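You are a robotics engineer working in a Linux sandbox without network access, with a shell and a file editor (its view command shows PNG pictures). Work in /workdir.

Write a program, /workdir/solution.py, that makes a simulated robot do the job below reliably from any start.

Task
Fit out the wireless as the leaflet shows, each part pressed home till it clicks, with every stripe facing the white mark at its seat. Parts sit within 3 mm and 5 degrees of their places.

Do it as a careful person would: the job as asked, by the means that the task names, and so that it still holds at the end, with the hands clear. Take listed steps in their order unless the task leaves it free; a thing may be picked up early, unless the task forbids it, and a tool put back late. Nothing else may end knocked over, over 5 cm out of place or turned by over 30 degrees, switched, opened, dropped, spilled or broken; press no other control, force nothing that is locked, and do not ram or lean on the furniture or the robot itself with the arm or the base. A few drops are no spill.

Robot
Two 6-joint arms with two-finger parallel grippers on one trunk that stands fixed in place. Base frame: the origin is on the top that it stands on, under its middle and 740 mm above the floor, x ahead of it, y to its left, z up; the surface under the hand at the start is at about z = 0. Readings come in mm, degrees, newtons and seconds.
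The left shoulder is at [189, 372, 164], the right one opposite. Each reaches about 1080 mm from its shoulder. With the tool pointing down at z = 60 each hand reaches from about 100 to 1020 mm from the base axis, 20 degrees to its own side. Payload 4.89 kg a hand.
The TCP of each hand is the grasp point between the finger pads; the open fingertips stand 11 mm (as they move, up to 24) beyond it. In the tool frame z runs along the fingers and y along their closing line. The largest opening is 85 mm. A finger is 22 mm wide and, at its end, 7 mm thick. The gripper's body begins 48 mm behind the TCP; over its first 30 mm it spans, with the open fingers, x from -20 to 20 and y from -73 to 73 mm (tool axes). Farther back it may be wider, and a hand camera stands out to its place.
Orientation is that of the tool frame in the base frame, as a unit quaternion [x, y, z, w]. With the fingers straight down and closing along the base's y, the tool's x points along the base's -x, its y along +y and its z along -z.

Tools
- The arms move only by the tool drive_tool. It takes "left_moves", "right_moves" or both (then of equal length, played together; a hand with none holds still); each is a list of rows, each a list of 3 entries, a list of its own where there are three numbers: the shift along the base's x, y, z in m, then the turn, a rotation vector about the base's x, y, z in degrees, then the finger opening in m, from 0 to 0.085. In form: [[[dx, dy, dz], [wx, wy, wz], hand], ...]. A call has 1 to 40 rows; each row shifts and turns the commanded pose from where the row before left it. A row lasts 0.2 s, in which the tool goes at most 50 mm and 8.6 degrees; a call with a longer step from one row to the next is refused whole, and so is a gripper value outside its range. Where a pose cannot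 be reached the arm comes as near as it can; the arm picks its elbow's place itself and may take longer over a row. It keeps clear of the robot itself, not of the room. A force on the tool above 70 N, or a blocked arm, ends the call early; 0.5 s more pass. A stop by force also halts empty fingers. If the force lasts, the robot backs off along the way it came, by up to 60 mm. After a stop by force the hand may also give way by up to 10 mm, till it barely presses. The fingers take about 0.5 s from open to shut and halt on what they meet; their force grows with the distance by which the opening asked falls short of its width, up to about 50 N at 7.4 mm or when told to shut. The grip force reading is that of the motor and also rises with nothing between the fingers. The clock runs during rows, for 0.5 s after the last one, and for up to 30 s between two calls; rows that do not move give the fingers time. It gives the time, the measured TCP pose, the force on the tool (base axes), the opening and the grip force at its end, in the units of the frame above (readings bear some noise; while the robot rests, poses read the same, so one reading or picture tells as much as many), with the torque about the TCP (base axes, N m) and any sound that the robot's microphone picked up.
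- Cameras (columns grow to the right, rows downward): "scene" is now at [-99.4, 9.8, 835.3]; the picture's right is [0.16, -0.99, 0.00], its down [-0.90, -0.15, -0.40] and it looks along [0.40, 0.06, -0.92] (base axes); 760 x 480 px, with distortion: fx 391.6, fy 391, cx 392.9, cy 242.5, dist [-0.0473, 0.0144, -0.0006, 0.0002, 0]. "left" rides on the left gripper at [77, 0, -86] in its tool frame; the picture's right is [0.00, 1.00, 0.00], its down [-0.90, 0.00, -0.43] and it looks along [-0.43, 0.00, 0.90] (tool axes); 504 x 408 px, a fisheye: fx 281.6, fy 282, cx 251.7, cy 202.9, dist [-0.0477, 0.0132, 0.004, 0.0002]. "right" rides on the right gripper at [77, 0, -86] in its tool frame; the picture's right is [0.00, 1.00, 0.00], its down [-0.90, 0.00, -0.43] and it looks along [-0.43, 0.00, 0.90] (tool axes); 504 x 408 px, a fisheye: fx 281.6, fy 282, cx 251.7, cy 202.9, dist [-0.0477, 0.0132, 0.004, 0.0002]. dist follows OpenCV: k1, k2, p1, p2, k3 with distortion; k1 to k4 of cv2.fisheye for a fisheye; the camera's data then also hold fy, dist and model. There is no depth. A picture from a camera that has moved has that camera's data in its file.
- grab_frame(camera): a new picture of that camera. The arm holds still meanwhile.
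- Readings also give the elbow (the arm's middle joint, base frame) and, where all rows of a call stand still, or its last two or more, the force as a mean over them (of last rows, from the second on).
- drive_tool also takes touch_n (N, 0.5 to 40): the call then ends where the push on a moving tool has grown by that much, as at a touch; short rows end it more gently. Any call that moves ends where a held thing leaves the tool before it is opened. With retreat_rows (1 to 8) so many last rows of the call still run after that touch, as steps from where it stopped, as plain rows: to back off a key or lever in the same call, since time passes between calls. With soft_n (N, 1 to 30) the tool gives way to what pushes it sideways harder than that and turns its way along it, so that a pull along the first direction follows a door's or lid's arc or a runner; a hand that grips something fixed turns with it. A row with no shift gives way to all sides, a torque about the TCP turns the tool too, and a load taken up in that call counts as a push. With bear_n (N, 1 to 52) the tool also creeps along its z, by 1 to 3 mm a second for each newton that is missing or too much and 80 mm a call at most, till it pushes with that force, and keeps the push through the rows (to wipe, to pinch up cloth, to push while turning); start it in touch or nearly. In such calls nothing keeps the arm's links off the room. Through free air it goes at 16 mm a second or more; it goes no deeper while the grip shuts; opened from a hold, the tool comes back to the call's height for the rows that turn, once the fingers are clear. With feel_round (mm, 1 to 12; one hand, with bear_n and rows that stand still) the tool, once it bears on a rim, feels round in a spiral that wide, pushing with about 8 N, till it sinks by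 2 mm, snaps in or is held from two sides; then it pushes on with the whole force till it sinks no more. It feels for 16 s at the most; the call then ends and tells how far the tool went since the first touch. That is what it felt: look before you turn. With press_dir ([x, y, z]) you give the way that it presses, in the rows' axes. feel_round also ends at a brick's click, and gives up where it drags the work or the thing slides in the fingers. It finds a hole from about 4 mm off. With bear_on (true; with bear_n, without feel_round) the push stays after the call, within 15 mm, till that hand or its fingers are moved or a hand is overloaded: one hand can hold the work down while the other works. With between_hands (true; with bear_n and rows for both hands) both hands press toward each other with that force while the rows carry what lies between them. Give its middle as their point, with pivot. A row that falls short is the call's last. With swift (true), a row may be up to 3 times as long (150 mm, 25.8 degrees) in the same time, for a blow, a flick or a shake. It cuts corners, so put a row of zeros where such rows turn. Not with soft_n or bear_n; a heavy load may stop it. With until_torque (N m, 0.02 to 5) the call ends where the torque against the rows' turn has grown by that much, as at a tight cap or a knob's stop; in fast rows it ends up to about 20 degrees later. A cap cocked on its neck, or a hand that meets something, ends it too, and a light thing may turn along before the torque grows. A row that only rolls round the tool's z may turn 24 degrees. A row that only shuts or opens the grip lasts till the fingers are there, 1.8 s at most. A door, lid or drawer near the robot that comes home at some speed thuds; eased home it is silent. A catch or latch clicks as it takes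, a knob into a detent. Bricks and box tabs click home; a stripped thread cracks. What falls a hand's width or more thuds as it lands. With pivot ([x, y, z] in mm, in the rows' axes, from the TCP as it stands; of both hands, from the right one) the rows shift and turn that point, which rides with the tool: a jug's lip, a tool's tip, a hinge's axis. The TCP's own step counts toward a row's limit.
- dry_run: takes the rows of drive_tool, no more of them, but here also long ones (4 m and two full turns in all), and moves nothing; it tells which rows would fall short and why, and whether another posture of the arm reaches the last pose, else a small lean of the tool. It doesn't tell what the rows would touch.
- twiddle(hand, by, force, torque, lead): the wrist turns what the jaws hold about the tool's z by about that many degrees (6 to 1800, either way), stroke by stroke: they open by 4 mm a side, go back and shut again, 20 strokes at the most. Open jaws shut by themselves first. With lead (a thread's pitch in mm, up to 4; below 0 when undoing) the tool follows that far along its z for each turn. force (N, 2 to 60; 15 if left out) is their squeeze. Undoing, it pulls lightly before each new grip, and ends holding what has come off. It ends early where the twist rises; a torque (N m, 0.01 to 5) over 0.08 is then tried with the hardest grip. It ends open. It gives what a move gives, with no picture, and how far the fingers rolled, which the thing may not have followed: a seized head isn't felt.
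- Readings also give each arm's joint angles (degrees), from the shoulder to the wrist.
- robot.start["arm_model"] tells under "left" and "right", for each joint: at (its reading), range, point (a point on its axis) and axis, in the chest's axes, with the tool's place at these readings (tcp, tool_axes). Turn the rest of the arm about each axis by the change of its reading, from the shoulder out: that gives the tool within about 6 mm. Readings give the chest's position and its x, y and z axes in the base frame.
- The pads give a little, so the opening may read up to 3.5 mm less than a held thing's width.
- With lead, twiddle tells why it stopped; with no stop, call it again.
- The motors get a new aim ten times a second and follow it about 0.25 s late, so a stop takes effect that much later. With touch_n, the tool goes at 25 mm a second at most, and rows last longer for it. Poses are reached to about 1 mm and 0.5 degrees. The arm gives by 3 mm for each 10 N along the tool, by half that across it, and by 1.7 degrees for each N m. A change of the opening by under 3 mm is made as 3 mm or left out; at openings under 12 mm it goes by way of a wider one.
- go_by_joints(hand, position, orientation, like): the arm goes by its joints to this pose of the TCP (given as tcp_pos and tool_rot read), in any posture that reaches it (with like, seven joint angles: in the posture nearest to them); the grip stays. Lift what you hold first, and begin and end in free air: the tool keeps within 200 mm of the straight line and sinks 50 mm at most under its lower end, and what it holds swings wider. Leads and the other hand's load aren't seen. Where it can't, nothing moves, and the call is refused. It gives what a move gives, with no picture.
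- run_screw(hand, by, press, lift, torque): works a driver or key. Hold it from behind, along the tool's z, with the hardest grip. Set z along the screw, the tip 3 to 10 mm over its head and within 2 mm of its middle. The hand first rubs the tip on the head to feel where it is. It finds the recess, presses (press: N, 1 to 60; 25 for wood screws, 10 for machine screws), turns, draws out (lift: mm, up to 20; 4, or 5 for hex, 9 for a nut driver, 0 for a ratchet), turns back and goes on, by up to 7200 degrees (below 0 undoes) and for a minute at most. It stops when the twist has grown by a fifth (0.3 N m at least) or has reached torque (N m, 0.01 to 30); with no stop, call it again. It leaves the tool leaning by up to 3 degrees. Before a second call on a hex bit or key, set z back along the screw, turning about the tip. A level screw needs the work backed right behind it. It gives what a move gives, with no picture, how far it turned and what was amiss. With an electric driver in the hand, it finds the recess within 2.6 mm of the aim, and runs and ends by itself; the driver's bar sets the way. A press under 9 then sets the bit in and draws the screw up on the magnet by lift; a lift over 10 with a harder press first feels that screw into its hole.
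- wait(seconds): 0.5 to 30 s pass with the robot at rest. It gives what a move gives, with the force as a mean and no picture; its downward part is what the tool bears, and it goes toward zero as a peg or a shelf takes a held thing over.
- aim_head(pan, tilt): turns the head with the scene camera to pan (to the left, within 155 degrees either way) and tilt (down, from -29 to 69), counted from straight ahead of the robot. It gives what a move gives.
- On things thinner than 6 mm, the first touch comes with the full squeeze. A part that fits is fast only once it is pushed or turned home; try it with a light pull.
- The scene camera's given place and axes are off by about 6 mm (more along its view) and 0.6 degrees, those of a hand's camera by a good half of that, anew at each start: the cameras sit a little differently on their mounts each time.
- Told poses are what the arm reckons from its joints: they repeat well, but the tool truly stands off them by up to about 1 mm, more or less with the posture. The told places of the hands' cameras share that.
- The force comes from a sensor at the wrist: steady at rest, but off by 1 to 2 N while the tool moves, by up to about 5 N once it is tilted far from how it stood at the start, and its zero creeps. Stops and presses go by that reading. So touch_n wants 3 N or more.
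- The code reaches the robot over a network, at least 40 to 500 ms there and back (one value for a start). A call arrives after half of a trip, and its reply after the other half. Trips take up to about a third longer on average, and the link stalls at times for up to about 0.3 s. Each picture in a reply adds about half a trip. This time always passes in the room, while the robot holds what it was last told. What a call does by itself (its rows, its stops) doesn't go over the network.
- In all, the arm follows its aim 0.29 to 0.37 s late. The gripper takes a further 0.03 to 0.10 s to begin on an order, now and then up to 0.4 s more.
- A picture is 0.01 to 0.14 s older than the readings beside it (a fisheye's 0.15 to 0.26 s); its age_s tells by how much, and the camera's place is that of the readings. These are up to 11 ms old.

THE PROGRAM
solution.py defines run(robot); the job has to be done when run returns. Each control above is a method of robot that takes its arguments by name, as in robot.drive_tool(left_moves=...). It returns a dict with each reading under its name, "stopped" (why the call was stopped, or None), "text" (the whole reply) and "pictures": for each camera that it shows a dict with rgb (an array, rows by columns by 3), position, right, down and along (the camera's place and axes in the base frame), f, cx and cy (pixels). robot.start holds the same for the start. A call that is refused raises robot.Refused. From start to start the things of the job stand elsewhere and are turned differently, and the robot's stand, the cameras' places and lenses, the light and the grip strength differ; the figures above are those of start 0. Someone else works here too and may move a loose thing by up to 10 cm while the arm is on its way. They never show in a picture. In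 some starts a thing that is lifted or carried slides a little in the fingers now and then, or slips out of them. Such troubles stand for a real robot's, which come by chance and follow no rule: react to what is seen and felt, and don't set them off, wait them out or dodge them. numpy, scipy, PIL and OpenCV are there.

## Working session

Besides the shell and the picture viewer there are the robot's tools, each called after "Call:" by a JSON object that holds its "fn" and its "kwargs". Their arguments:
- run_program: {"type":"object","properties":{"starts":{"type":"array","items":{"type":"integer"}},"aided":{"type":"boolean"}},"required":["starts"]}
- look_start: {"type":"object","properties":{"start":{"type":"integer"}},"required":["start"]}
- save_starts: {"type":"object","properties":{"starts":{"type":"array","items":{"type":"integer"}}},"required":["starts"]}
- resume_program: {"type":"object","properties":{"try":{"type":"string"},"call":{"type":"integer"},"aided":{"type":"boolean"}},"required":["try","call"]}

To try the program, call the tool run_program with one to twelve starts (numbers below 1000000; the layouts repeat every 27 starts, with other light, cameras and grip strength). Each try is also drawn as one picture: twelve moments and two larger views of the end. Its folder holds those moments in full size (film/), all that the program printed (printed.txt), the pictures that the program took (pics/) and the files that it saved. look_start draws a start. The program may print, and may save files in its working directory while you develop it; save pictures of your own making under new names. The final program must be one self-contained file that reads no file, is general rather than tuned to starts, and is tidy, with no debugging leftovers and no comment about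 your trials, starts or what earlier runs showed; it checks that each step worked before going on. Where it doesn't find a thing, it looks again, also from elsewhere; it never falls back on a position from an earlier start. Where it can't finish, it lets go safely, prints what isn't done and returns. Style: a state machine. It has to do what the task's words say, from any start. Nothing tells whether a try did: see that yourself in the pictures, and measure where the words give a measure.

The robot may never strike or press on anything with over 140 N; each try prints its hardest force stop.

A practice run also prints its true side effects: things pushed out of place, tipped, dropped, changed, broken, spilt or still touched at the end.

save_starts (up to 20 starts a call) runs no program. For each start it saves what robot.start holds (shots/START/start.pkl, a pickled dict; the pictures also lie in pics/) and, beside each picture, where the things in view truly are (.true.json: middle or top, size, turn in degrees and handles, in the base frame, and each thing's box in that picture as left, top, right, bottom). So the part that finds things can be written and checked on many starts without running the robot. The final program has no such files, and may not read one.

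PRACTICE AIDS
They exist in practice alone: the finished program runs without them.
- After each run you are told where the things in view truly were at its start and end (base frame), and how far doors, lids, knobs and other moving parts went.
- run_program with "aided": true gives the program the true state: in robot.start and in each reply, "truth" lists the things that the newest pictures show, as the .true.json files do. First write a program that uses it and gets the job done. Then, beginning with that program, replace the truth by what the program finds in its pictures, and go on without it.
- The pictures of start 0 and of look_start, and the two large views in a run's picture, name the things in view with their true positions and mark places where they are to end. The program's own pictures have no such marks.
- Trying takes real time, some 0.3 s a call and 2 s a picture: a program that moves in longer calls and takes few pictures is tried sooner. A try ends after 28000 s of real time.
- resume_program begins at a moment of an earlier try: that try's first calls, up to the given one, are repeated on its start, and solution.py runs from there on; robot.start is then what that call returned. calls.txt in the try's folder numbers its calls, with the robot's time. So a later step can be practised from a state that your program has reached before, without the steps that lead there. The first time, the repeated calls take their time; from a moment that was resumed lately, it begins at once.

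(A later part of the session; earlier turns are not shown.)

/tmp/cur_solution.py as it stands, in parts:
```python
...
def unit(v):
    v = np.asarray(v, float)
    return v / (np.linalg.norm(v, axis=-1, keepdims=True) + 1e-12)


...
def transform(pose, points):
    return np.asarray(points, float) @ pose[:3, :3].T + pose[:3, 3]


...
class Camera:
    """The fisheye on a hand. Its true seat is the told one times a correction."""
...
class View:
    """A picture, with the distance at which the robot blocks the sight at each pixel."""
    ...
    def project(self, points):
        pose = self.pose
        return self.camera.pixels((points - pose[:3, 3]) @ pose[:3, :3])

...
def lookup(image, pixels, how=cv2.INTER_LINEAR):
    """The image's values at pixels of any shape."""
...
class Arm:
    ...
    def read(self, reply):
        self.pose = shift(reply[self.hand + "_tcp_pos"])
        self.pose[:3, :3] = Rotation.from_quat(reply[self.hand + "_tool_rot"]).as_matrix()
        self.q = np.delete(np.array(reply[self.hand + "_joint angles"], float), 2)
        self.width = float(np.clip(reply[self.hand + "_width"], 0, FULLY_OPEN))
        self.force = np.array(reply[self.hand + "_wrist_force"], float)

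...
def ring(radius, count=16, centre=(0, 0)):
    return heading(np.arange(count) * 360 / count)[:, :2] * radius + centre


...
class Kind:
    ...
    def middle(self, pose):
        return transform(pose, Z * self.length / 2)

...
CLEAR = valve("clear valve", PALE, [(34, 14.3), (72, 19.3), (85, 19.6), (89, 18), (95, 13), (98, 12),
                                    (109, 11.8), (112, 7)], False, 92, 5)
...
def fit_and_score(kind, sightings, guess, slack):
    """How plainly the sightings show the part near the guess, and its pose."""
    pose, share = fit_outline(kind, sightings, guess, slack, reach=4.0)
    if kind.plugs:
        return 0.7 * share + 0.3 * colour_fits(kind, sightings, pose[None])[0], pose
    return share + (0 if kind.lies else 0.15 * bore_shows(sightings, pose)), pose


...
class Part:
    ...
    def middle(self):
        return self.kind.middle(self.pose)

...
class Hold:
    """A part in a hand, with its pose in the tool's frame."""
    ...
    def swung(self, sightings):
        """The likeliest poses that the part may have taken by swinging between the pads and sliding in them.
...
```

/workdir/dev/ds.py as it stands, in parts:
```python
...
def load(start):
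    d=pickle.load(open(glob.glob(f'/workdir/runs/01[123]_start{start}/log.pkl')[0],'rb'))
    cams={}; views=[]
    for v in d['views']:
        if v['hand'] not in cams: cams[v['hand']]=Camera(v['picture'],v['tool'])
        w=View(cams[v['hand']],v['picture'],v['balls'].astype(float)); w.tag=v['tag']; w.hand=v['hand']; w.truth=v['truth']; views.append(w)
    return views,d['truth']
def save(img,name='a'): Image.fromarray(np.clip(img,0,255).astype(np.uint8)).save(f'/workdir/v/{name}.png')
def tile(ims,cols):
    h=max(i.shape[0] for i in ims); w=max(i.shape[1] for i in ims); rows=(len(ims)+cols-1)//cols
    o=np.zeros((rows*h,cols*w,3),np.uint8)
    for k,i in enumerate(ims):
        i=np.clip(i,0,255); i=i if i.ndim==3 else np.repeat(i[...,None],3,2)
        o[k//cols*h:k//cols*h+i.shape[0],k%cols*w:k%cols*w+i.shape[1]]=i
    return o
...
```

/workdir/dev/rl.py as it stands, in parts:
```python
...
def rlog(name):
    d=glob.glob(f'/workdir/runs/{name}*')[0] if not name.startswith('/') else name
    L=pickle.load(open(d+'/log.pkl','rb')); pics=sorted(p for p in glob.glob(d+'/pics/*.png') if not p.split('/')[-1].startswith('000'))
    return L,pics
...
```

View /workdir/v/a.png

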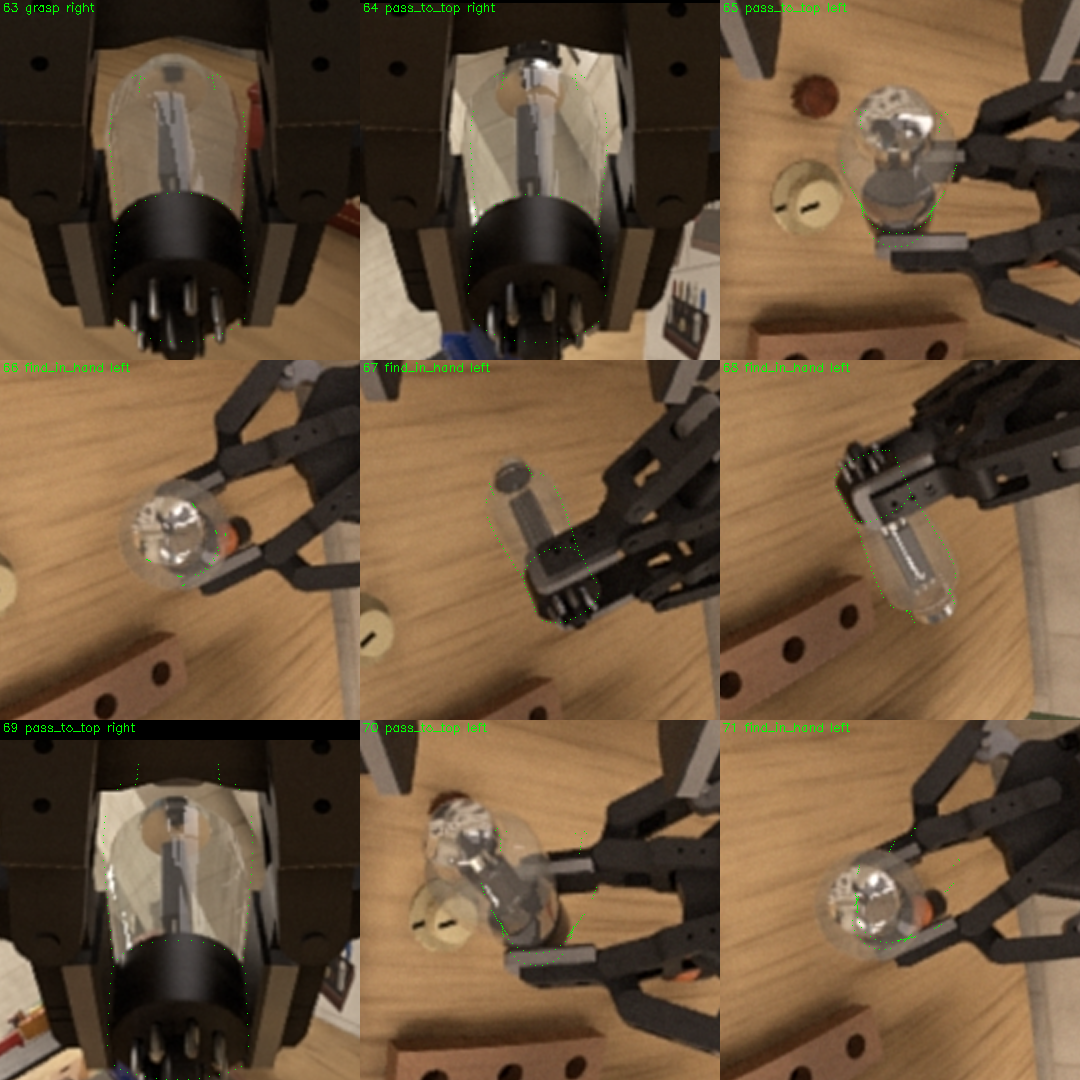

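```bash
cd /workdir && cat dev/ds.py | head -40; cat src/f_sight.py src/d_camera.py; ls runs | sed 's/_start.*//' | sort | uniq -c | tr '\n' ' '; df -h /workdir | tail -1
```

```text
import glob,pickle,sys,time,numpy as np,cv2
from PIL import Image
_src=''.join(open(p).read() for p in sorted(glob.glob('/workdir/src/*.py')))
open('/tmp/cur_solution.py','w').write(_src)
exec(compile(_src,'/tmp/cur_solution.py','exec'))
def load(start):
    d=pickle.load(open(glob.glob(f'/workdir/runs/01[123]_start{start}/log.pkl')[0],'rb'))
    cams={}; views=[]
    for v in d['views']:
        if v['hand'] not in cams: cams[v['hand']]=Camera(v['picture'],v['tool'])
        w=View(cams[v['hand']],v['picture'],v['balls'].astype(float)); w.tag=v['tag']; w.hand=v['hand']; w.truth=v['truth']; views.append(w)
    return views,d['truth']
def save(img,name='a'): Image.fromarray(np.clip(img,0,255).astype(np.uint8)).save(f'/workdir/v/{name}.png')
def tile(ims,cols):
    h=max(i.shape[0] for i in ims); w=max(i.shape[1] for i in ims); rows=(len(ims)+cols-1)//cols
    o=np.zeros((rows*h,cols*w,3),np.uint8)
    for k,i in enumerate(ims):
        i=np.clip(i,0,255); i=i if i.ndim==3 else np.repeat(i[...,None],3,2)
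        o[k//cols*h:k//cols*h+i.shape[0],k%cols*w:k%cols*w+i.shape[1]]=i
    return o
def label(im,t,c=(0,255,0)):
    im=np.ascontiguousarray(np.clip(im,0,255).astype(np.uint8)); cv2.putText(im,str(t),(2,11),0,.4,c,1); return im
PAL=dict(wood=(90,70,40),rack=(255,150,200),cream=(255,255,120),black=(0,0,0),grey=(140,140,140),glass=(150,230,230),white=(255,255,255),red=(255,0,0),gold=(230,180,0),green=(0,220,0),orange=(255,110,0),blue=(0,60,255),brown=(140,0,140))
def paint(m): return sum(m.shares[k][...,None]*np.array(c) for k,c in PAL.items()).transpose(1,0,2)[::-1,::-1]
def tfind(T,n): return [t for t in T if n in t['name'] and 'tilt' in t]
AREA=(-60,790,-880,880)
def calibrated(st,verbose=False):
    views,T=load(st); cv=[v for v in views if v.tag=='case']
    m=Map([v for v in views if v.tag=='survey'],PLATE,AREA,5)
    sc,p=m.best(CASE_PATTERN,15,np.arange(0,360,8))
    marks=[socket_landmark(*s) for s in SOCKETS]
    c0=upright([p[0],p[1],0],p[2]); case=fit_case(cv,c0,marks,calibrate=True)
    if verbose:
        t=tfind(cv[0].truth,'case')[0]; e=fit_case.errors
        print(st,'coarse %.2f'%sc,np.round(p-[*t['centre'][:2],0],0)[:2],round(wrap(p[2]-t['yaw'])),'fine',None if case is None else (np.round(case[:2,3]-t['centre'][:2],1),round(wrap(bearing(case[:3,0])-t['yaw']),2)),len(e),'med %.2f max %.2f'%(np.median(e),e.max()),np.round(fit_case.x[3:],1))
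    return views,T,case
def cal(st):
    views,T=load(st); case,c=pickle.load(open('/workdir/dev/calib.pkl','rb'))[st]
    for v in views: v.camera.correction=c[v.hand]
    return views,T,case


# ---------------------------------------------------------------- finding things by their colours

COLOURS = {  # tones relative to the wood, and how far they spread
    "wood": ([0.0, 0.0, 0.0], [0.25, 0.026, 0.045]),
    "rack": ([0.0, 0.075, 0.03], [0.2, 0.03, 0.05]),
    "cream": ([0.08, -0.09, 0.04], [0.16, 0.025, 0.04]),
    "black": ([-1.2, -0.1, 0.21], [0.35, 0.07, 0.08]),
    "grey": ([-0.25, -0.15, 0.27], [0.25, 0.045, 0.05]),
    "glass": ([-0.03, -0.09, 0.16], [0.18, 0.04, 0.05]),
    "white": ([0.35, -0.15, 0.26], [0.22, 0.045, 0.06]),
    "red": ([-0.7, 0.72, 0.17], [0.3, 0.17, 0.08]),
    "gold": ([-0.33, 0.05, -0.34], [0.28, 0.05, 0.1]),
    "green": ([-0.76, -0.68, -0.21], [0.3, 0.18, 0.1]),
    "orange": ([-0.55, 0.42, -0.35], [0.3, 0.08, 0.11]),
    "blue": ([-0.7, -0.4, 0.73], [0.3, 0.13, 0.13]),
    "brown": ([-0.8, 0.27, -0.01], [0.3, 0.08, 0.09])}

PALE, DARK, WOODEN = "grey white glass", "brown black", "wood rack cream"


def colour_shares(tones):
    """How likely each colour is, given the tones."""
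    odds = {}
    for name, (mean, spread) in COLOURS.items():
        off = np.square((tones - np.float32(mean)) / np.float32(spread)) @ np.ones(3, np.float32)
        odds[name] = np.float32(np.prod(spread) ** -0.5) / (1 + off / 6) ** 5
    total = sum(odds.values()) + 0.01
    return {name: value / total for name, value in odds.items()}


def patch(x_range, y_range, step=4.0):
    """Points (x, y) that cover a rectangle."""
    xs, ys = (np.linspace(a, b, int(abs(b - a) / step) + 1) for a, b in (x_range, y_range))
    return grid(xs, ys).reshape(-1, 3)[:, :2]


def ring(radius, count=16, centre=(0, 0)):
    return heading(np.arange(count) * 360 / count)[:, :2] * radius + centre


def border(half_x, half_y, step=12.0):
    return np.concatenate([patch((-half_x, half_x), (y, y), step) for y in (-half_y, half_y)]
                          + [patch((x, x), (-half_y, half_y), step) for x in (-half_x, half_x)])


class Map:
    """The colours that the views show on a level plane, seen from above."""

    def __init__(self, views, height, area, step, hiding=()):
        self.origin, self.step = np.array([area[0], area[2]], float), step
        self.cells = grid(np.arange(area[0], area[1], step), np.arange(area[2], area[3], step), height)
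        total, weights = np.zeros(self.cells.shape, np.float32), np.zeros(self.cells.shape[:2], np.float32)
        for view in views:
            distance = np.linalg.norm(self.cells - view.eye, axis=2)
            near = distance < 2.0 * (view.eye[2] - height)
            points = self.cells[near]
            if len(points):
                pixels = view.project(points)
                seen = view.shows(points, pixels)
                for solid in hiding:
                    seen &= ~solid.hides(view.eye, points)
                weight = seen * ((view.eye[2] - height) / distance[near]) ** 8 * (400 / distance[near]) ** 5
                weight *= np.where(lookup(view.rgb, pixels)[:, 0] > 250, 0.1, 1.0)
                total[near] += lookup(view.tones, pixels) * weight[:, None]
                weights[near] += weight
        self.seen = np.pad(weights[1:-1, 1:-1] > 0, 1)
        self.tones = total / (weights[..., None] + 1e-12)
        self.shares = {name: share * self.seen for name, share in colour_shares(self.tones).items()}

    def layer(self, colours):
        return sum(self.shares[name] for name in colours.split())

    def scores(self, pattern, places):
        """How well a pattern (points, colours, weight) fits at each of the places (x, y, yaw)."""
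        along = heading(places[:, 2]).astype(np.float32)[:, None, :2] / self.step
        centres = ((places[:, None, :2] - self.origin) / self.step).astype(np.float32)
        score = 0.0
        for points, colours, weight in pattern:
            points = points.astype(np.float32)
            pixels = centres + along * points[:, :1] + along[..., ::-1] * np.float32([-1, 1]) * points[:, 1:]
            score = score + weight * lookup(self.layer(colours), pixels).mean(1)
        return score

    def best(self, pattern, spacing, yaws, but=()):
        """The score and the place (x, y, yaw) where the pattern fits best; its origin has its first colour."""
        stride = max(1, round(spacing / self.step))
        likely = cv2.blur(self.layer(pattern[0][1]), (2 * stride + 1,) * 2)[::stride, ::stride].ravel()
        centres = self.cells[::stride, ::stride, :2].reshape(-1, 2)
        for place in but:
            likely[np.linalg.norm(centres - place[:2], axis=1) < 45] = 0
        centres = centres[np.argsort(-likely)[:min(4000, max(1, np.sum(likely > 0.2)))]]
        places = np.concatenate([np.repeat(centres, len(yaws), 0), np.tile(yaws, len(centres))[:, None]], 1)
        sparse = [(points[np.linspace(0, len(points) - 1, 11).astype(int)], *rest) for points, *rest in pattern]
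        for stage, count in ((sparse, 1500), (pattern, 8)):
            places = places[np.argsort(-self.scores(stage, places))[:count]]
        steps = np.array(list(itertools.product((-1, 0, 1), repeat=3))) * [spacing, spacing, np.ptp(yaws[:2])]
        for scale in (0.6, 0.6, 0.4, 0.25, 0.12):
            trials = places[:, None] + scale * steps
            scores = self.scores(pattern, trials.reshape(-1, 3)).reshape(len(places), -1)
            places = trials[np.arange(len(places)), scores.argmax(1)]
        return scores.max(), places[scores.max(1).argmax()]

    def erase(self, solids, margin=0.0):
        """Blanks the cells in the solids."""
        for solid in solids:
            extent = np.abs(solid.pose[:3, :3]) @ solid.half + margin
            corners = solid.pose[:2, 3] + np.outer([-1, 1], extent[:2])
            low, high = np.maximum(corners - self.origin, 0) / self.step
            window = np.s_[int(low[1]):int(high[1]) + 2, int(low[0]):int(high[0]) + 2]
            inside = solid.distance(self.cells[window]) < margin
            for share in self.shares.values():
                share[window][inside] = 0


# ---------------------------------------------------------------- cameras

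def picture_pose(picture):
    return frame(picture["position"], picture["along"], picture["right"])


class Camera:
    """The fisheye on a hand. Its true seat is the told one times a correction."""

    CLEAR_SIGHT = unit([0.0, -0.25, 1.0])  # the middle of what the fingers leave free

    def __init__(self, picture, tool):
        self.focal = np.array([picture["f"], picture["fy"]])
        self.centre = np.array([picture["cx"], picture["cy"]])
        self.dist = np.array(picture["dist"], float)
        self.shape = picture["rgb"].shape[:2]
        self.mount = inverse(tool) @ picture_pose(picture)
        self.correction = np.eye(4)
        self.line_of_sight = self.mount[:3, :3] @ self.CLEAR_SIGHT

    def stretch(self, angle):
        k, t = self.dist, angle * angle
        return 1 + t * (k[0] + t * (k[1] + t * (k[2] + t * k[3])))

    def pixels(self, local):
        across = np.hypot(local[..., 0], local[..., 1]) + 1e-9
        angle = np.minimum(np.arctan2(across, local[..., 2]), 1.7)
        return local[..., :2] * (angle * self.stretch(angle) / across)[..., None] * self.focal + self.centre

    def sees(self, pixels, border=3):
        """Whether the pixels lie in the picture, short of its black corners."""
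        inside = np.all((pixels > border) & (pixels < np.array(self.shape[::-1]) - 1 - border), -1)
        return inside & (np.linalg.norm(pixels - self.centre, axis=-1) < 290 - border)

    def would_show(self, pose, points, balls, masked):
        """Whether from this pose the points would show, past the balls and outside the masked pixels."""
        offset, centres = points - pose[:3, 3], balls[:, :3] - pose[:3, 3]
        pixels, along = self.pixels(offset @ pose[:3, :3]), unit(offset) @ centres.T
        hidden = (along > 0) & (np.sum(centres ** 2, 1) - along ** 2 < balls[:, 3] ** 2)
        return self.sees(pixels) & ~hidden.any(1) & (lookup(masked.view(np.uint8), pixels, cv2.INTER_NEAREST) == 0)

    def aims(self, target, distances, sights, yaws):
        """Tool poses that have the target in clear sight, along each of the lines of sight."""
        sight = frame(self.mount[:3, 3], self.line_of_sight, X)
        lines = np.array([frame(target - distance * unit(line), line) for distance in distances for line in sights])
        return (lines[:, None] @ spins(yaws) @ inverse(sight)).reshape(-1, 4, 4)


class View:
    """A picture, with the distance at which the robot blocks the sight at each pixel."""

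    def __init__(self, camera, picture, robot_balls):
        self.camera, self.picture = camera, picture
        self.rgb, self.told = picture["rgb"], picture_pose(picture)
        self.layers = {}
        self.blocked = self.shadow(np.concatenate([robot_balls, COLUMN_BALLS]))

    @property
    def pose(self):
        return self.told @ self.camera.correction

    @property
    def eye(self):
        return self.pose[:3, 3]

    def project(self, points):
        pose = self.pose
        return self.camera.pixels((points - pose[:3, 3]) @ pose[:3, :3])

    def shadow(self, balls):
        depth = np.full(self.camera.shape, 5000, np.uint16)
        offset = balls[:, :3] - self.eye
        distance, pixels = np.linalg.norm(offset, axis=1), self.project(balls[:, :3])
        for i in np.argsort(balls[:, 3] - distance):
            if distance[i] > balls[i, 3] + 10 and offset[i] @ self.pose[:3, 2] > 0:
                size = self.camera.focal[0] * np.arcsin((balls[i, 3] + 1.5) / distance[i]) * 1.05 + 1
                cv2.circle(depth, pixels[i].round().astype(int).tolist(), int(size), int(distance[i]), -1)
        return depth

    def shows(self, points, pixels=None):
        """Whether the points are in the picture and not behind the robot."""
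        pixels = self.project(points) if pixels is None else pixels
        blocked = lookup(self.blocked, pixels, cv2.INTER_NEAREST)
        return self.camera.sees(pixels) & (blocked > np.linalg.norm(points - self.eye, axis=-1))

    @cached_property
    def grey(self):
        return np.log(self.rgb.mean(2, dtype=np.float32) + 20)

    @cached_property
    def colours(self):
        """Brightness, redness and blueness of each pixel, smoothed for finding edges."""
        return cv2.GaussianBlur(self.rgb @ np.float32([[0.25, 1, 0], [0.25, -1, -1], [0.25, 0, 1]]), (0, 0), 0.7)

    @cached_property
    def tones(self):
        """Log brightness, redness and blueness of each pixel, less those of the bench's wood near it."""
        tones = np.log(self.rgb + np.float32(6)) @ np.float32([[1 / 3, 1, 0], [1 / 3, -1, -1], [1 / 3, 0, 1]])
        bench = grid(np.arange(0, 680, 20), np.arange(-600, 600, 20))
        samples = lookup(tones, self.project(bench))[self.shows(bench)]
        samples = samples[np.all(np.abs(samples - WOOD_TONES) < [1.0, 0.14, 0.12], 1)]
        usual = np.median(samples, 0) if len(samples) > 10 else WOOD_TONES
        wood, small = usual, cv2.resize(tones, None, fx=0.25, fy=0.25, interpolation=cv2.INTER_AREA)
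        for limits, blur in (([1.0, 0.08, 0.11], 16), ([0.9, 0.055, 0.09], 9), ([0.8, 0.045, 0.08], 5)):
            mask = np.all(np.abs(small - wood) < limits, 2, keepdims=True).astype(np.float32)
            sums = cv2.GaussianBlur(np.concatenate([small * mask, mask], 2), (0, 0), blur)
            wood = (sums[..., :3] + 0.03 * wood) / (sums[..., 3:] + 0.03)
        glare = (self.rgb[..., :1] > 250) & (tones[..., 2:] < usual[2] + 0.1)  # wood too bright to tell its tones
        return (tones - cv2.resize(wood.astype(np.float32), tones.shape[1::-1])) * np.where(glare, np.float32(0.3), 1)

    def layer(self, colours):
        """How likely each pixel is to have one of the colours."""
        if colours not in self.layers:
            shares = colour_shares(self.tones)
            self.layers[colours] = sum(shares[name] for name in colours.split())
        return self.layers[colours]


WOOD_TONES = np.array([4.95, 0.2, -0.32])


def lookup(image, pixels, how=cv2.INTER_LINEAR):
    """The image's values at pixels of any shape."""
    count = pixels.size // 2
    rows = np.zeros((count // 512 + 1, 512, 2), np.float32)
    rows.reshape(-1, 2)[:count] = pixels.reshape(-1, 2)
    values = cv2.remap(image, rows, None, how, borderMode=cv2.BORDER_REPLICATE)
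    return values.reshape((-1,) + image.shape[2:])[:count].reshape(pixels.shape[:-1] + image.shape[2:])
      1 003       1 004       1 005       1 006       1 007       1 008       3 009       1 010       9 011       9 012       9 013       3 014       4 015       1 016       1 017       5 018       2 019       2 020       6 021       8 022       8 023       8 024       6 025       8 026       8 027       8 028       8 029       8 030       8 031       8 032       8 033       4 034       8 035       8 036       8 037       8 038       2 039 /dev/vda        252G  9.4G   72G  12% /
```

```bash
cd /workdir && mkdir -p /tmp/t && cat > dev/clearset.py <<'E'
"""all logged looks at the clear valve -> /tmp/t/clear.pkl"""
exec(open('/workdir/dev/rl.py').read())
out=[]
for d in sorted(glob.glob('/workdir/runs/0[23]*')):
    if not __import__('os').path.exists(d+'/log.pkl') or d.split('/')[-1]<'021': continue
    try: L,pics=rlog(d)
    except Exception as x: print(d,x); continue
    if not isinstance(L,list) or len(L)!=len(pics): print('skip',d); continue
    corr={h:[x for x in L if x['hand']==h][-1]['correction'] for h in ('left','right')}
    for i,e in enumerate(L):
        if e['step']=='clear valve':
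            t=[t for t in e['truth'] or [] if t['name']=='clear valve']
            out.append(dict(e,run=d.split('/')[-1],i=i,pic=pics[i],corr=corr[e['hand']],truth=t[0] if t else None,after=L[i+1]['hold'] if i+1<len(L) else None,after_part=L[i+1]['part'] if i+1<len(L) else None))
pickle.dump(out,open('/tmp/t/clear.pkl','wb'))
import collections; print(len(out),collections.Counter(e['state'] for e in out))
E
python3 dev/clearset.py
cat > dev/cl.py <<'E'
exec(open('/workdir/dev/rl.py').read())
C=pickle.load(open('/tmp/t/clear.pkl','rb'))
def cview(e):
    p=dict(e['picture'],rgb=np.array(Image.open(e['pic']).convert('RGB')))
    cam=Camera(p,e['tools'][e['hand']]); cam.correction=e['corr']
    return View(cam,p,e['balls'].astype(float))
def episodes(state):
    out=[]
    for e in C:
        if e['state']==state and e['hold']:
            if out and out[-1][-1]['run']==e['run'] and out[-1][-1]['i']==e['i']-1: out[-1].append(e)
            else: out.append([e])
    return out
def rectify(v,W,z=3):
    side=unit(np.cross(v.eye-transform(W,Z*60),W[:3,2]))
    pts=transform(W,np.arange(118,-4,-1/z)[:,None]*Z)[:,None]+np.arange(-26,26,1/z)[:,None]*side
    return lookup(v.rgb,v.project(pts))
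E
cat > /tmp/t/a1.py <<'E'
exec(open('/workdir/dev/cl.py').read())
ims=[]
for ep in episodes('measure')[::14][:6]:
    for e in ep[:4]:
        v=cview(e); W=e['tools'][e['hold'][0]]@ep[-1]['after'][2] if ep[-1]['after'] else None
        if W is None: continue
        im=rectify(v,W).copy()
        for zz in (40,60,80,100): im[int((118-zz)*3),:10]=(0,255,0)
        for r in (-5,5): im[:10,int((26+r)*3)]=(0,255,0)
        ims.append(im)
for ep in episodes('find_in_hand'):
    e=ep[0]
    print(e['run'],e['i'],len(ep))
save(tile(ims,12))
E
python3 /tmp/t/a1.py
```

```text
skip /workdir/runs/034_start118
skip /workdir/runs/034_start121
skip /workdir/runs/034_start122
1566 Counter({'measure': 446, 'pass_to_top': 278, 'search': 157, 'approach': 146, 'grasp': 117, 'inspect': 107, 'come_over_seat': 104, 'lower': 104, 'find_in_hand': 90, 'pass_back': 14, 'drop': 3})
023_start48 66 3
023_start49 66 3
023_start51 70 3
023_start52 67 3
023_start52 76 3
026_start61 85 3
026_start62 66 3
026_start63 71 3
026_start64 66 3
026_start66 73 3
027_start69 65 3
029_start89 65 3
032_start107 76 3
033_start117 67 3
033_start118 65 3
033_start120 68 3
034_start123 82 3
035_start118 77 3
035_start126 67 3
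035_start129 65 3
036_start134 76 3
036_start138 65 3
039_start148 66 3
039_start148 71 3
039_start148 76 3
039_start148 81 3
039_start148 86 3
039_start148 91 3
039_start148 96 3
039_start148 101 3
```

View /workdir/v/a.png

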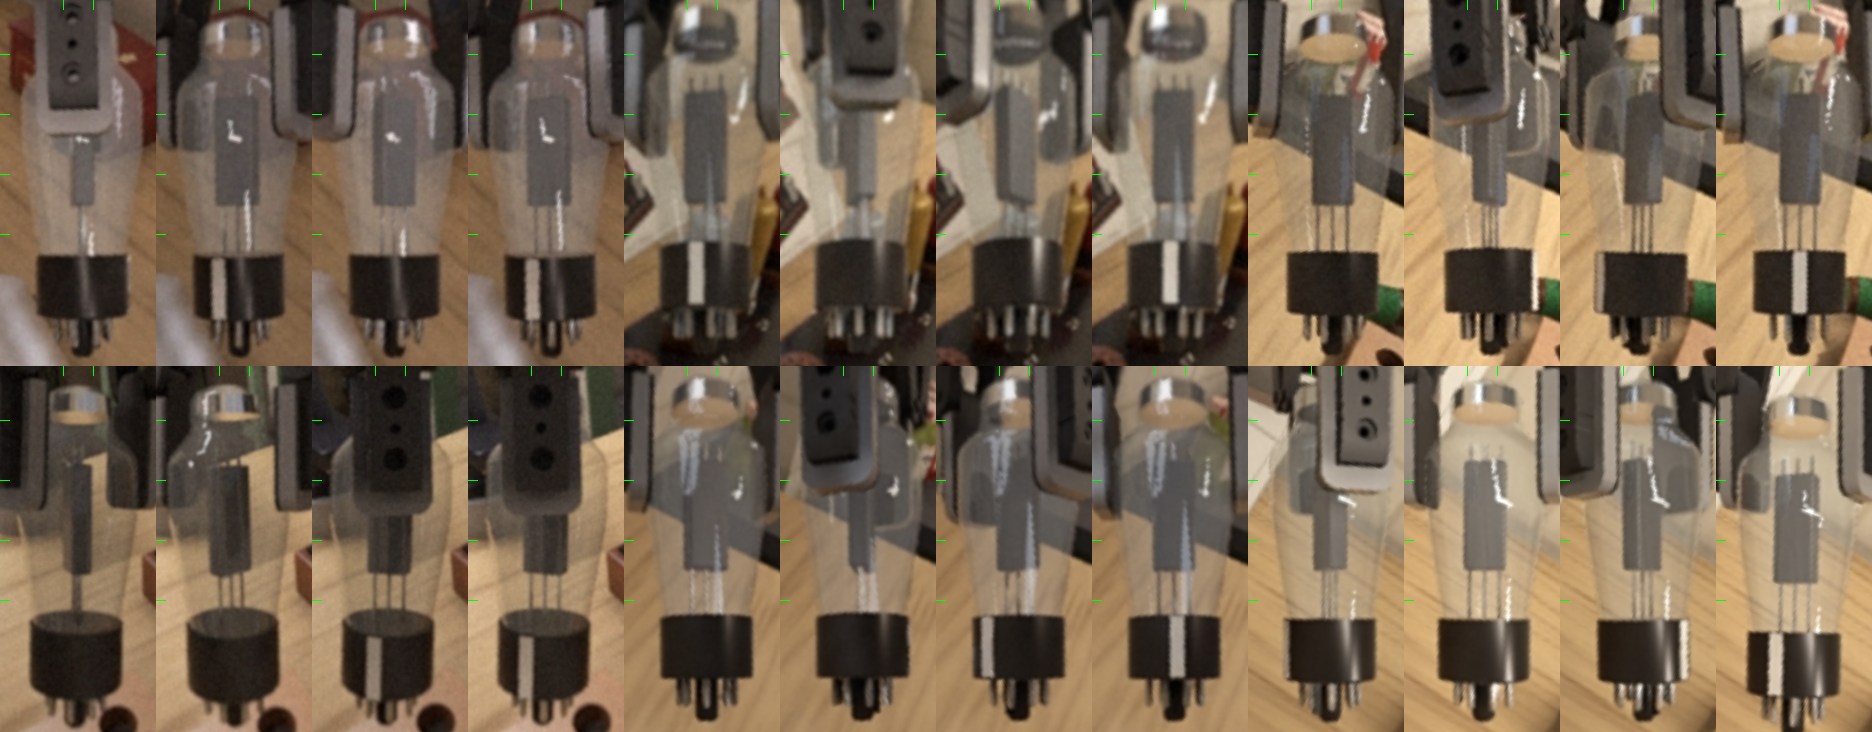

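```bash
cd /workdir && cat > /tmp/t/a2.py <<'E'
exec(open('/workdir/dev/cl.py').read())
class A: pass
def hold_of(e):
    a=A(); a.pose=e['tools'][e['hold'][0]]
    return Hold(a,CLEAR,e['hold'][2],29.,False)
old=list(CLEAR.fillings)
core=np.concatenate([np.insert(ring(1.5,2),[2,2],[z,0],1) for z in np.linspace(53,83,10)])
variants={'old':old,'core':old+[(core,'grey black')]}
for ep in episodes('find_in_hand'):
    s=[(cview(e),e['tools'][e['hold'][0]]) for e in ep]; h=hold_of(ep[0]); line=f"{ep[0]['run']} {ep[0]['i']:3d}"
    def err(p): 
        es=[np.linalg.norm(CLEAR.middle(e['tools'][e['hold'][0]]@p)-e['truth']['centre']) for e in ep if e['truth']]
        return np.median(es) if es else np.nan
    line+=f" own err {err(h.pose):5.1f}"
    for name,f in variants.items():
        CLEAR.__dict__['fillings']=f
        t=time.time(); g=[h.pose,*h.swung(s)]
        fits=[fit_and_score(CLEAR,s,x,(4,4,6,6,6)) for x in g]
        sc=np.array([x[0] for x in fits]); sc[1:]-=0.03; er=np.array([err(x[1]) for x in fits])
        good=er<4; b=sc.argmax()
        line+=f" | {name} {sc[b]:.2f} err {er[b]:4.1f} good {sc[good].max() if good.any() else 0:.2f} bad {sc[er>5.5].max():.2f}"
    print(line,flush=True)
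E
python3 /tmp/t/a2.py
```

```text
023_start48  66 own err   1.6 | old 0.61 err  1.0 good 0.61 bad 0.47 | core 0.59 err  1.0 good 0.59 bad 0.37
023_start49  66 own err   2.8 | old 0.66 err  0.8 good 0.66 bad 0.47 | core 0.67 err  0.8 good 0.67 bad 0.62
023_start51  70 own err   1.8 | old 0.68 err  1.9 good 0.68 bad 0.49 | core 0.64 err  1.9 good 0.64 bad 0.40
023_start52  67 own err   2.7 | old 0.55 err  2.2 good 0.55 bad 0.50 | core 0.59 err  2.2 good 0.59 bad 0.55
023_start52  76 own err   5.8 | old 0.67 err  3.5 good 0.67 bad 0.56 | core 0.66 err  3.5 good 0.66 bad 0.49
026_start61  85 own err   2.9 | old 0.78 err  1.8 good 0.78 bad 0.59 | core 0.76 err  1.8 good 0.76 bad 0.59
026_start62  66 own err   1.6 | old 0.58 err  2.0 good 0.58 bad 0.50 | core 0.56 err  2.0 good 0.56 bad 0.47
026_start63  71 own err   2.0 | old 0.56 err  4.9 good 0.55 bad 0.47 | core 0.55 err  4.9 good 0.53 bad 0.38
026_start64  66 own err   1.4 | old 0.65 err  1.6 good 0.65 bad 0.63 | core 0.64 err  1.6 good 0.64 bad 0.59
026_start66  73 own err   2.2 | old 0.66 err  1.6 good 0.66 bad 0.54 | core 0.59 err  1.6 good 0.59 bad 0.48
027_start69  65 own err   1.7 | old 0.84 err  0.6 good 0.84 bad 0.78 | core 0.82 err  0.6 good 0.82 bad 0.74
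029_start89  65 own err   1.4 | old 0.63 err  1.7 good 0.63 bad 0.54 | core 0.64 err  1.7 good 0.64 bad 0.57
032_start107  76 own err   1.6 | old 0.86 err  1.5 good 0.86 bad 0.44 | core 0.82 err  1.5 good 0.82 bad 0.46
033_start117  67 own err   1.0 | old 0.63 err  0.8 good 0.63 bad 0.47 | core 0.70 err  0.8 good 0.70 bad 0.53
033_start118  65 own err   2.2 | old 0.56 err  0.8 good 0.56 bad 0.52 | core 0.54 err  0.8 good 0.54 bad 0.50
033_start120  68 own err   1.2 | old 0.56 err  0.5 good 0.56 bad 0.50 | core 0.55 err  0.5 good 0.55 bad 0.48
034_start123  82 own err 573.5 | old 0.60 err 576.7 good 0.00 bad 0.60 | core 0.51 err 576.7 good 0.00 bad 0.51
035_start118  77 own err   1.6 | old 0.56 err  1.0 good 0.56 bad 0.55 | core 0.54 err  1.0 good 0.54 bad 0.49
035_start126  67 own err   2.0 | old 0.76 err  1.8 good 0.76 bad 0.58 | core 0.73 err  1.8 good 0.73 bad 0.63
035_start129  65 own err   1.0 | old 0.60 err  0.8 good 0.60 bad 0.49 | core 0.63 err  0.8 good 0.63 bad 0.58
036_start134  76 own err   3.0 | old 0.70 err  3.6 good 0.70 bad 0.47 | core 0.71 err  3.6 good 0.71 bad 0.61
036_start138  65 own err   5.6 | old 0.61 err  3.7 good 0.61 bad 0.57 | core 0.63 err  2.0 good 0.63 bad 0.58
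039_start148  66 own err   1.4 | old 0.50 err 13.0 good 0.43 bad 0.50 | core 0.43 err  1.9 good 0.43 bad 0.43
039_start148  71 own err  12.4 | old 0.53 err 13.2 good 0.49 bad 0.53 | core 0.46 err  2.3 good 0.46 bad 0.44
039_start148  76 own err  11.7 | old 0.54 err 12.6 good 0.51 bad 0.54 | core 0.48 err  2.3 good 0.48 bad 0.45
039_start148  81 own err  12.1 | old 0.49 err 12.4 good 0.00 bad 0.49 | core 0.45 err  2.5 good 0.45 bad 0.40
039_start148  86 own err   9.7 | old 0.55 err 11.3 good 0.00 bad 0.55 | core 0.46 err 11.3 good 0.00 bad 0.46
039_start148  91 own err   9.0 | old 0.50 err 11.4 good 0.47 bad 0.50 | core 0.44 err  1.9 good 0.44 bad 0.43
039_start148  96 own err   9.0 | old 0.53 err 11.2 good 0.47 bad 0.53 | core 0.44 err 11.2 good 0.43 bad 0.44
039_start148 101 own err   8.4 | old 0.53 err  1.7 good 0.53 bad 0.51 | core 0.49 err  1.7 good 0.49 bad 0.42
```

```bash
cd /workdir && grep -n "fit_and_score\|best_fit\|colour_fits\|shows_anode\|PLAINLY\|SURELY\|FAINTLY" src/*.py; cat src/i_bench.py src/ia_fallen.py
```

```text
src/h_parts.py:175:SURELY, PLAINLY, FAINTLY = 0.6, 0.53, 0.42  # scores of a part's fit to pictures
src/h_parts.py:224:def colour_fits(kind, sightings, poses):
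src/h_parts.py:248:def fit_and_score(kind, sightings, guess, slack):
src/h_parts.py:252:        return 0.7 * share + 0.3 * colour_fits(kind, sightings, pose[None])[0], pose
src/h_parts.py:256:def best_fit(kind, sightings, guesses, slack):
src/h_parts.py:258:    fits = [fit_and_score(kind, sightings, guess, slack) for guess in guesses]
src/h_parts.py:276:def shows_anode(view, pose):
src/i_bench.py:88:    def shows_in(self, view, least=FAINTLY):
src/i_bench.py:90:        return fit_and_score(self.kind, [(view, WORLD)], self.pose, (2, 2, 2, 3, 3))[0] > least
src/i_bench.py:218:        if kind in (GREY, CLEAR) and shows_anode(near[0], pose) != (kind is CLEAR):
src/ia_fallen.py:40:        score, pose = fit_and_score(kind, sightings, guess, (5, 5, 6, 7, 7))
src/ia_fallen.py:49:    guesses = guesses[np.argsort(-colour_fits(kind, sightings, guesses))[:600]]
src/k_lookout.py:129:        best = PLAINLY if part.pose is None else look_closely(part.middle, PLAINLY)
src/k_lookout.py:130:        spots = [] if best > SURELY else first(7, colour_spots(kind, views, area, things + bench.beyond + blank))
src/k_lookout.py:132:            if rough > best - 0.08 and (best == PLAINLY or part.distance(kind.middle(guess)) > 10):
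src/l_hands.py:35:        order = np.argsort(-colour_fits(self.kind, sightings, poses))
src/l_hands.py:46:        score, pose = best_fit(self.kind, [(view, self.arm.pose) for view in views], guesses, slack)
src/l_hands.py:48:        if score > FAINTLY:
src/l_hands.py:83:    if hold.refit([body.look(giver), body.look(taker)], (3, 3, 4, 4, 4)) < PLAINLY and not trusted:
src/l_hands.py:157:        score, pose = best_fit(kind, sightings, [hold.pose, *hold.swung(sightings)], (4, 4, 6, 6, 6))
src/l_hands.py:159:        if score < FAINTLY:
src/l_hands.py:179:    score, pose = best_fit(hold.kind, [(view, tool)], guesses, (3, 3, 3, 3, 3))
src/l_hands.py:181:    if score < FAINTLY:
src/m_job.py:221:        if part not in bench.find_parts_near(view, part.middle) or not part.shows_in(view, SURELY):
src/m_job.py:250:        if self.look_at_hold() < PLAINLY and kind.lies:


# ---------------------------------------------------------------- the bench

WHOLE_BENCH, WITHIN_REACH = (-45, 790, -900, 900), (-45, 700, -900, 900)
WORLD = np.eye(4)
RACK_TOP = 22.0
BACK_BESIDE = 490.0  # how far ahead the arms may go beside the bench, where nothing is known of the room


def rack(count):
    """A rack with so many holes; its frame stands at one of the middle ones."""
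    holes = (np.arange(count) - 1) * 60.0
    inside, rims, spare = (np.concatenate([ring(radius, 6, (x, 0)) for x in xs]) for radius, xs in
                           ((6, holes), (15, holes), (4, [holes[0] - 60, holes[-1] + 60])))
    top = border(count * 30 - 8, 20) + [holes.mean(), 0]
    pattern = [(inside, DARK, 1.0), (rims, DARK, -0.8), (spare, DARK, -0.2), (top, "rack", 0.2), (top, WOODEN, 0.1)]
    return Fixture(pattern, RACK_TOP, np.arange(0, 180, 4.0),
                   lambda pose: [box(pose, [holes.mean(), 0, RACK_TOP / 2], [count * 60 - 5, 50, RACK_TOP])])


def leaflet_solids(pose):
    board = pose @ shift([0, -96, 0]) @ turn(X * -27)
    return [box(board, [0, 48, 150], [424, 100, 300]), box(pose, [0, 0, 0], [424, 196, 12])]


@dataclass(eq=False)
class Fixture:
    """A thing on the bench that is to be left alone."""
    pattern: list
    height: float  # at which it is mapped
    yaws: np.ndarray
    solids: callable


LEAFLET = Fixture([(patch((-200, 200), (-90, -50), 13), PALE + " black", 0.3),
                   (patch((-205, 205), (-93, -93), 10), PALE, 0.5), (patch((-205, 205), (-108, -102), 6), PALE, -0.5),
                   (np.concatenate([patch((x, x), (-92, -72)) for x in (-204, 204)]), PALE, 0.3),
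                   (np.concatenate([patch((x, x), (-92, -72)) for x in (-222, 222)]), WOODEN, 0.3)],
                  2.0, np.arange(-130, -49, 4.0), leaflet_solids)
COFFER = Fixture([(patch((-62, 62), (-37, 37), 12), "red brown", 1.0), (border(80, 55), "red", -0.6)],
                 55.0, np.arange(0, 180, 10.0), lambda pose: [box(pose, [0, 0, 35], [160, 110, 70])])
RACKS = [rack(4), rack(3)]
FIXTURES = [[LEAFLET], [COFFER], RACKS]


def case_solids(pose):
    return ([box(pose, [0, 0, PLATE / 2], [318, 188, PLATE])]
            + [cylinder(pose @ shift([x, y, 0]), PLATE, SOCKET_TOP, 19) for x, y in SOCKETS]
            + [cylinder(pose @ shift([x, y, 0]), PLATE, 66, 5) for x, y in SHAFTS])


@dataclass(eq=False)
class Part:
    kind: Kind
    pose: np.ndarray = None  # where it was last seen to rest; None while it is held or lost
    seat: np.ndarray = None  # its pose in the case's frame, once it is seated
    mouth_known: bool = False  # whether the foot of a can's pose is surely its open end

    @property
    def middle(self):
        return self.kind.middle(self.pose)

    @property
    def mouth_unknown(self):
        return self.kind is CAN and not self.mouth_known

    @property
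    def toppled(self):
        return self.pose is not None and self.kind.askew(self.pose) > 40

    @property
    def astray(self):
        """Whether it has toppled, or rests on some other thing."""
        if self.pose is None:
            return False
        usual = self.kind.resting(*self.kind.place_of(self.pose))
        return self.kind.askew(self.pose) > 15 or self.middle[2] > self.kind.middle(usual)[2] + 5

    def distance(self, point):
        return 150.0 if self.pose is None else np.linalg.norm(self.middle - point)

    def seen_at(self, pose):
        self.mouth_known &= self.distance(self.kind.middle(pose)) < 25
        turned = self.mouth_known and pose[:3, 2] @ self.pose[:3, 2] < 0
        self.pose = self.kind.end_for_end(pose) if turned else pose

    def shows_in(self, view, least=FAINTLY):
        """Whether the view shows it where it was last seen."""
        return fit_and_score(self.kind, [(view, WORLD)], self.pose, (2, 2, 2, 3, 3))[0] > least


class Bench:
    """What is known of the bench and the things on it."""

    def __init__(self):
        self.right, self.left, self.back = -540.0, 540.0, 680.0
        self.edges = (self.right, self.left)
        self.unexplored = [box(WORLD, [670, 0, 135], [400, 3000, 270]), box(WORLD, [0, 0, 0], [3000, 3000, 140])]
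        self.case, self.fixtures, self.parts, self.beyond = None, {}, [], []

    def make_room_for(self, balls):
        """Widens the room so that it holds these balls, which are known to stand free."""
        low, high = bounds(balls)
        self.right, self.left = min(self.right, low[1] - 16), max(self.left, high[1] + 16)
        self.back = max(self.back, high[0] + 16)

    def tall_things(self):
        """The boxes that may hide a part."""
        case = [] if self.case is None else case_solids(self.case)[:1]
        return case + [thing.solids(pose)[0] for thing, pose in self.fixtures.items() if thing not in RACKS]

    def things(self, but=()):
        solids = [] if self.case is None else case_solids(self.case)
        for thing, pose in self.fixtures.items():
            solids += thing.solids(pose)
        for part in self.parts:
            pose = part.pose if part.seat is None else self.case @ part.seat
            if pose is not None and part not in but:
                solids += part.kind.solids(pose)
        return solids

    def walls(self):
        """The bench's top first, then the bounds of the room."""
        centres = [[0, 0, -2000], [0, self.right - 2000, 0], [0, self.left + 2000, 0], [self.back + 2000, 0, 0]]
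        centres += [[BACK_BESIDE + 2000, edge + 2000 * np.sign(edge), 0] for edge in self.edges]
        return [box(WORLD, centre, [4000] * 3) for centre in centres]

    def solids(self, but=()):
        return self.walls() + self.unexplored + self.things(but)

    def find_edges(self, chart):
        """Widens the room to the sides as far as the chart shows the wooden top."""
        front = (chart.cells[0, :, 0] > 150) & (chart.cells[0, :, 0] < 520)
        seen = chart.seen[:, front].sum(1)
        wooden = chart.layer("wood rack")[:, front].sum(1) / np.maximum(seen, 1)
        gain = np.cumsum(np.where(seen > 10, wooden - 0.45, -0.2))
        ys = chart.cells[:, 0, 1]
        right, left = ys[np.argmin(np.where(ys < 0, gain, np.inf))], ys[np.argmax(np.where(ys > 0, gain, -np.inf))]
        self.edges = (min(self.edges[0], right + 10), max(self.edges[1], left - 10))
        self.right, self.left = min(self.right, self.edges[0]), max(self.left, self.edges[1])
        self.beyond = [box(WORLD, [0, y, 0], [4000, 2000, 1000]) for y in (right - 985, left + 985)]

    def find_fixtures(self, views, things):
        """Finds the things in their order; the racks, which look alike, in the order that fits both best."""
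        self.fixtures = {}
        for alike in things:
            chart = Map(views, alike[0].height, WHOLE_BENCH, 4, self.tall_things())
            if alike == [LEAFLET]:
                self.find_edges(chart)
            else:
                chart.erase(self.things() + self.beyond, 1.0)
            tries = [list(locate(copy.deepcopy(chart), order)) for order in itertools.permutations(alike)]
            for _, thing, pose in max(tries, key=lambda found: sum(each[0] for each in found)):
                self.fixtures[thing] = pose

    def find_parts(self, views, area, wanted, blank=()):
        """Sets the poses of those of the wanted parts that the views show, the plainest first, and returns them."""
        wanted, found = [part for part in wanted if not part.astray], []
        chart = Map(views, 18.0, area, 2.5, self.tall_things())
        chart.erase(self.things(but=wanted) + TRUNK + self.beyond + list(blank), 1.0)

        def look_for(kind):
            hints = [part.pose for part in wanted if part.kind is kind and part.pose is not None]
            return search(kind, chart, views, hints)

        best = {kind: look_for(kind) for kind in {part.kind for part in wanted}}
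        while wanted:
            kind = max(best, key=lambda kind: best[kind][0] * (1.0 if kind.lies else 0.6))
            score, pose = best.pop(kind)
            middle = kind.middle(pose)
            part = min((part for part in wanted if part.kind is kind), key=lambda part: part.distance(middle))
            wanted.remove(part)
            if score > (0.7 if part.distance(middle) < 25 or part.pose is None else 0.95):
                part.seen_at(pose)
                found.append(part)
                chart.erase([cylinder(pose, 0, kind.length, kind.radius)], 3.0)
            for other in {part.kind for part in wanted}:
                if other is kind or np.linalg.norm(other.middle(best[other][1]) - middle) < 75:
                    best[other] = look_for(other)
        return found

    def loose_parts(self):
        return [part for part in self.parts if part.seat is None]

    def find_parts_near(self, view, point, reach=150.0, blank=()):
        wanted = [part for part in self.loose_parts() if part.distance(point) <= reach]
        wanted = [part for part in wanted if part.pose is None or part.distance(point) < 5 or view.shows(part.middle)]
        strays = [part for part in wanted if part.astray and part.shows_in(view)]
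        return strays + self.find_parts([view], area_round(point, reach), wanted, blank)


def area_round(point, reach):
    return point[0] - reach, min(point[0] + reach, WITHIN_REACH[1]), point[1] - reach, point[1] + reach


def locate(chart, things):
    """The score, the thing and its pose for each of the things that the chart shows; each is then erased from it."""
    for thing in things:
        score, (x, y, yaw) = chart.best(thing.pattern, 8 if thing in RACKS else 12, thing.yaws)
        if score > 0.5:
            pose = upright([x, y, 0], yaw)
            chart.erase(thing.solids(pose), 1.0)
            yield score, thing, pose


def search(kind, chart, views, hints):
    """The best score for this kind of part, by its colours and its outline, and the pose that has it.

    The hints are poses at which such a part was seen before.
    """
    def judge(guess, trust, colour_score=None):
        near = best_views(views, transform(guess, [0 * Z, Z * kind.length]), 2)
        pose, share = fit_resting(kind, near, guess)
        if colour_score is None:
            colour_score = chart.scores(kind.pattern, np.array([kind.place_of(pose)]))[0]
        score = colour_score + trust * share * (colour_score > 0.15)
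        if kind in (GREY, CLEAR) and shows_anode(near[0], pose) != (kind is CLEAR):
            score -= 0.5
        if kind is KNOB:
            score -= 1 - share  # a rack's hole has its colour, but not its outline
        if kind is DIAL:
            pose, contrast = dial_turned(near[0], pose)
            score += min(contrast, 0.4) - 0.15
        return score, pose

    yaws = np.arange(0, 360, 12.0) if kind.lies or kind.striped else np.array([0, 15.0])
    fits, tried = [judge(hint, 0.8) for hint in hints], []
    while len(tried) < 3:
        score, place = chart.best(kind.pattern, 7, yaws, but=tried)
        fits.append(judge(kind.resting(*place), 0.5, score) if score > 0.3 else (score, kind.resting(*place)))
        tried.append(place)
        if score + 0.4 < max(fit[0] for fit in fits) or score < 0.45:
            break
    return max(fits, key=lambda fit: fit[0])


def best_views(views, points, count):
    """The views that show the points best: from near by and from above."""
    def flaw(view):
        sight = view.eye - points.mean(0)
        return np.linalg.norm(sight) + 4 * angle_between(sight, Z) + 1000 * np.mean(~view.shows(points))

    return sorted(views, key=flaw)[:count]


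# ---------------------------------------------------------------- parts that have fallen

LEVELS = (0.0, RACK_TOP, PLATE, SOCKET_TOP)  # on which they may come to rest


def colour_spots(kind, views, area, things):
    """Points in space, off the things, where the views agree on the part's colour; the likeliest first."""
    cells = np.array([grid(np.arange(*area[:2], 7.0), np.arange(*area[2:], 7.0), z) for z in range(10, 91, 10)])
    likely, seen = np.zeros((2, *cells.shape[:3]), np.float32)
    for view in views:
        near = np.linalg.norm(cells - view.eye, axis=3) < 1.6 * view.eye[2]
        pixels = view.project(cells[near])
        shown = view.shows(cells[near], pixels)
        likely[near] += shown * lookup(view.layer(kind.fillings[-1][1]), pixels)
        seen[near] += shown
    likely = np.array([cv2.blur(level, (3, 3)) - cv2.blur(level, (17, 17)) for level in likely / np.maximum(seen, 2)])
    points = cells.reshape(-1, 3)[np.argsort(-likely, axis=None)[:min(4000, np.sum(likely > 0.15))]]
    points = points[solid_gap(np.insert(points, 3, 0, 1)[:, None], things) > 6]
    while len(points):
        yield points[0]
        points = points[np.linalg.norm(points[:, :2] - points[0, :2], axis=1) > 40]


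@lru_cache(1)
def stances(kind):
    """The ways in which a fallen part may rest on a level, or lean on something, round the origin."""
    slopes = (0, -12, 12, -25, 25) if kind.lies else (kind.side_lean - 90,)
    poses = [kind.resting(0, 0, yaw, slope) for slope in slopes for yaw in range(0, 360, 15)]
    poses = [shift(pose[:3, 2] * [along, along, 0]) @ pose for pose in poses
             for along in (np.arange(-0.4, 0.41, 0.1) * kind.length if kind.lies else [0])]
    on_end = [kind.resting(x, y, 0, lean - kind.lean) for lean in (90, -90) for x, y in [(0, 0), *ring(8, 6)]]
    return np.array(poses + on_end)


def fit_fallen(kind, views, spot, solids):
    """How plainly the views show the part at this spot, resting in any way on the solids; and its pose."""
    def judge(guess):
        score, pose = fit_and_score(kind, sightings, guess, (5, 5, 6, 7, 7))
        gap = solid_gap(place_balls(pose, kind.skin), solids)[0]
        if gap < -8:  # it has slid onto some known thing
            return 0.0, pose
        tipped = 0 if kind.lies else abs(kind.askew(pose) - kind.askew(guess))
        return score - 0.02 * max(abs(gap) - 3, 0) - 0.005 * tipped, pose

    sightings = [(view, WORLD) for view in best_views(views, spot[None], 4)]
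    guesses = np.concatenate([shift([*spot[:2], level]) @ stances(kind) for level in LEVELS])
    guesses = guesses[np.argsort(-colour_fits(kind, sightings, guesses))[:600]]
    guesses = guesses[np.abs(solid_gap(place_balls(guesses, kind.skin), solids)) < 7]
    fits = map(judge, unlike(kind, guesses, 14) if kind.lies else guesses[:40])
    return max(fits, key=lambda fit: fit[0], default=(0.0, shift(spot)))


def unlike(kind, poses, count):
    """The first of the poses, less those that lie nearly like one before them."""
    ends, chosen = place_balls(poses, np.array([[0, 0, 0, 0], [0, 0, kind.length, 0]])), []
    for i in range(len(poses)):
        if len(chosen) < count and np.all(np.linalg.norm(ends[chosen] - ends[i], axis=2).max(1) > 14):
            chosen.append(i)
    return poses[chosen]
```

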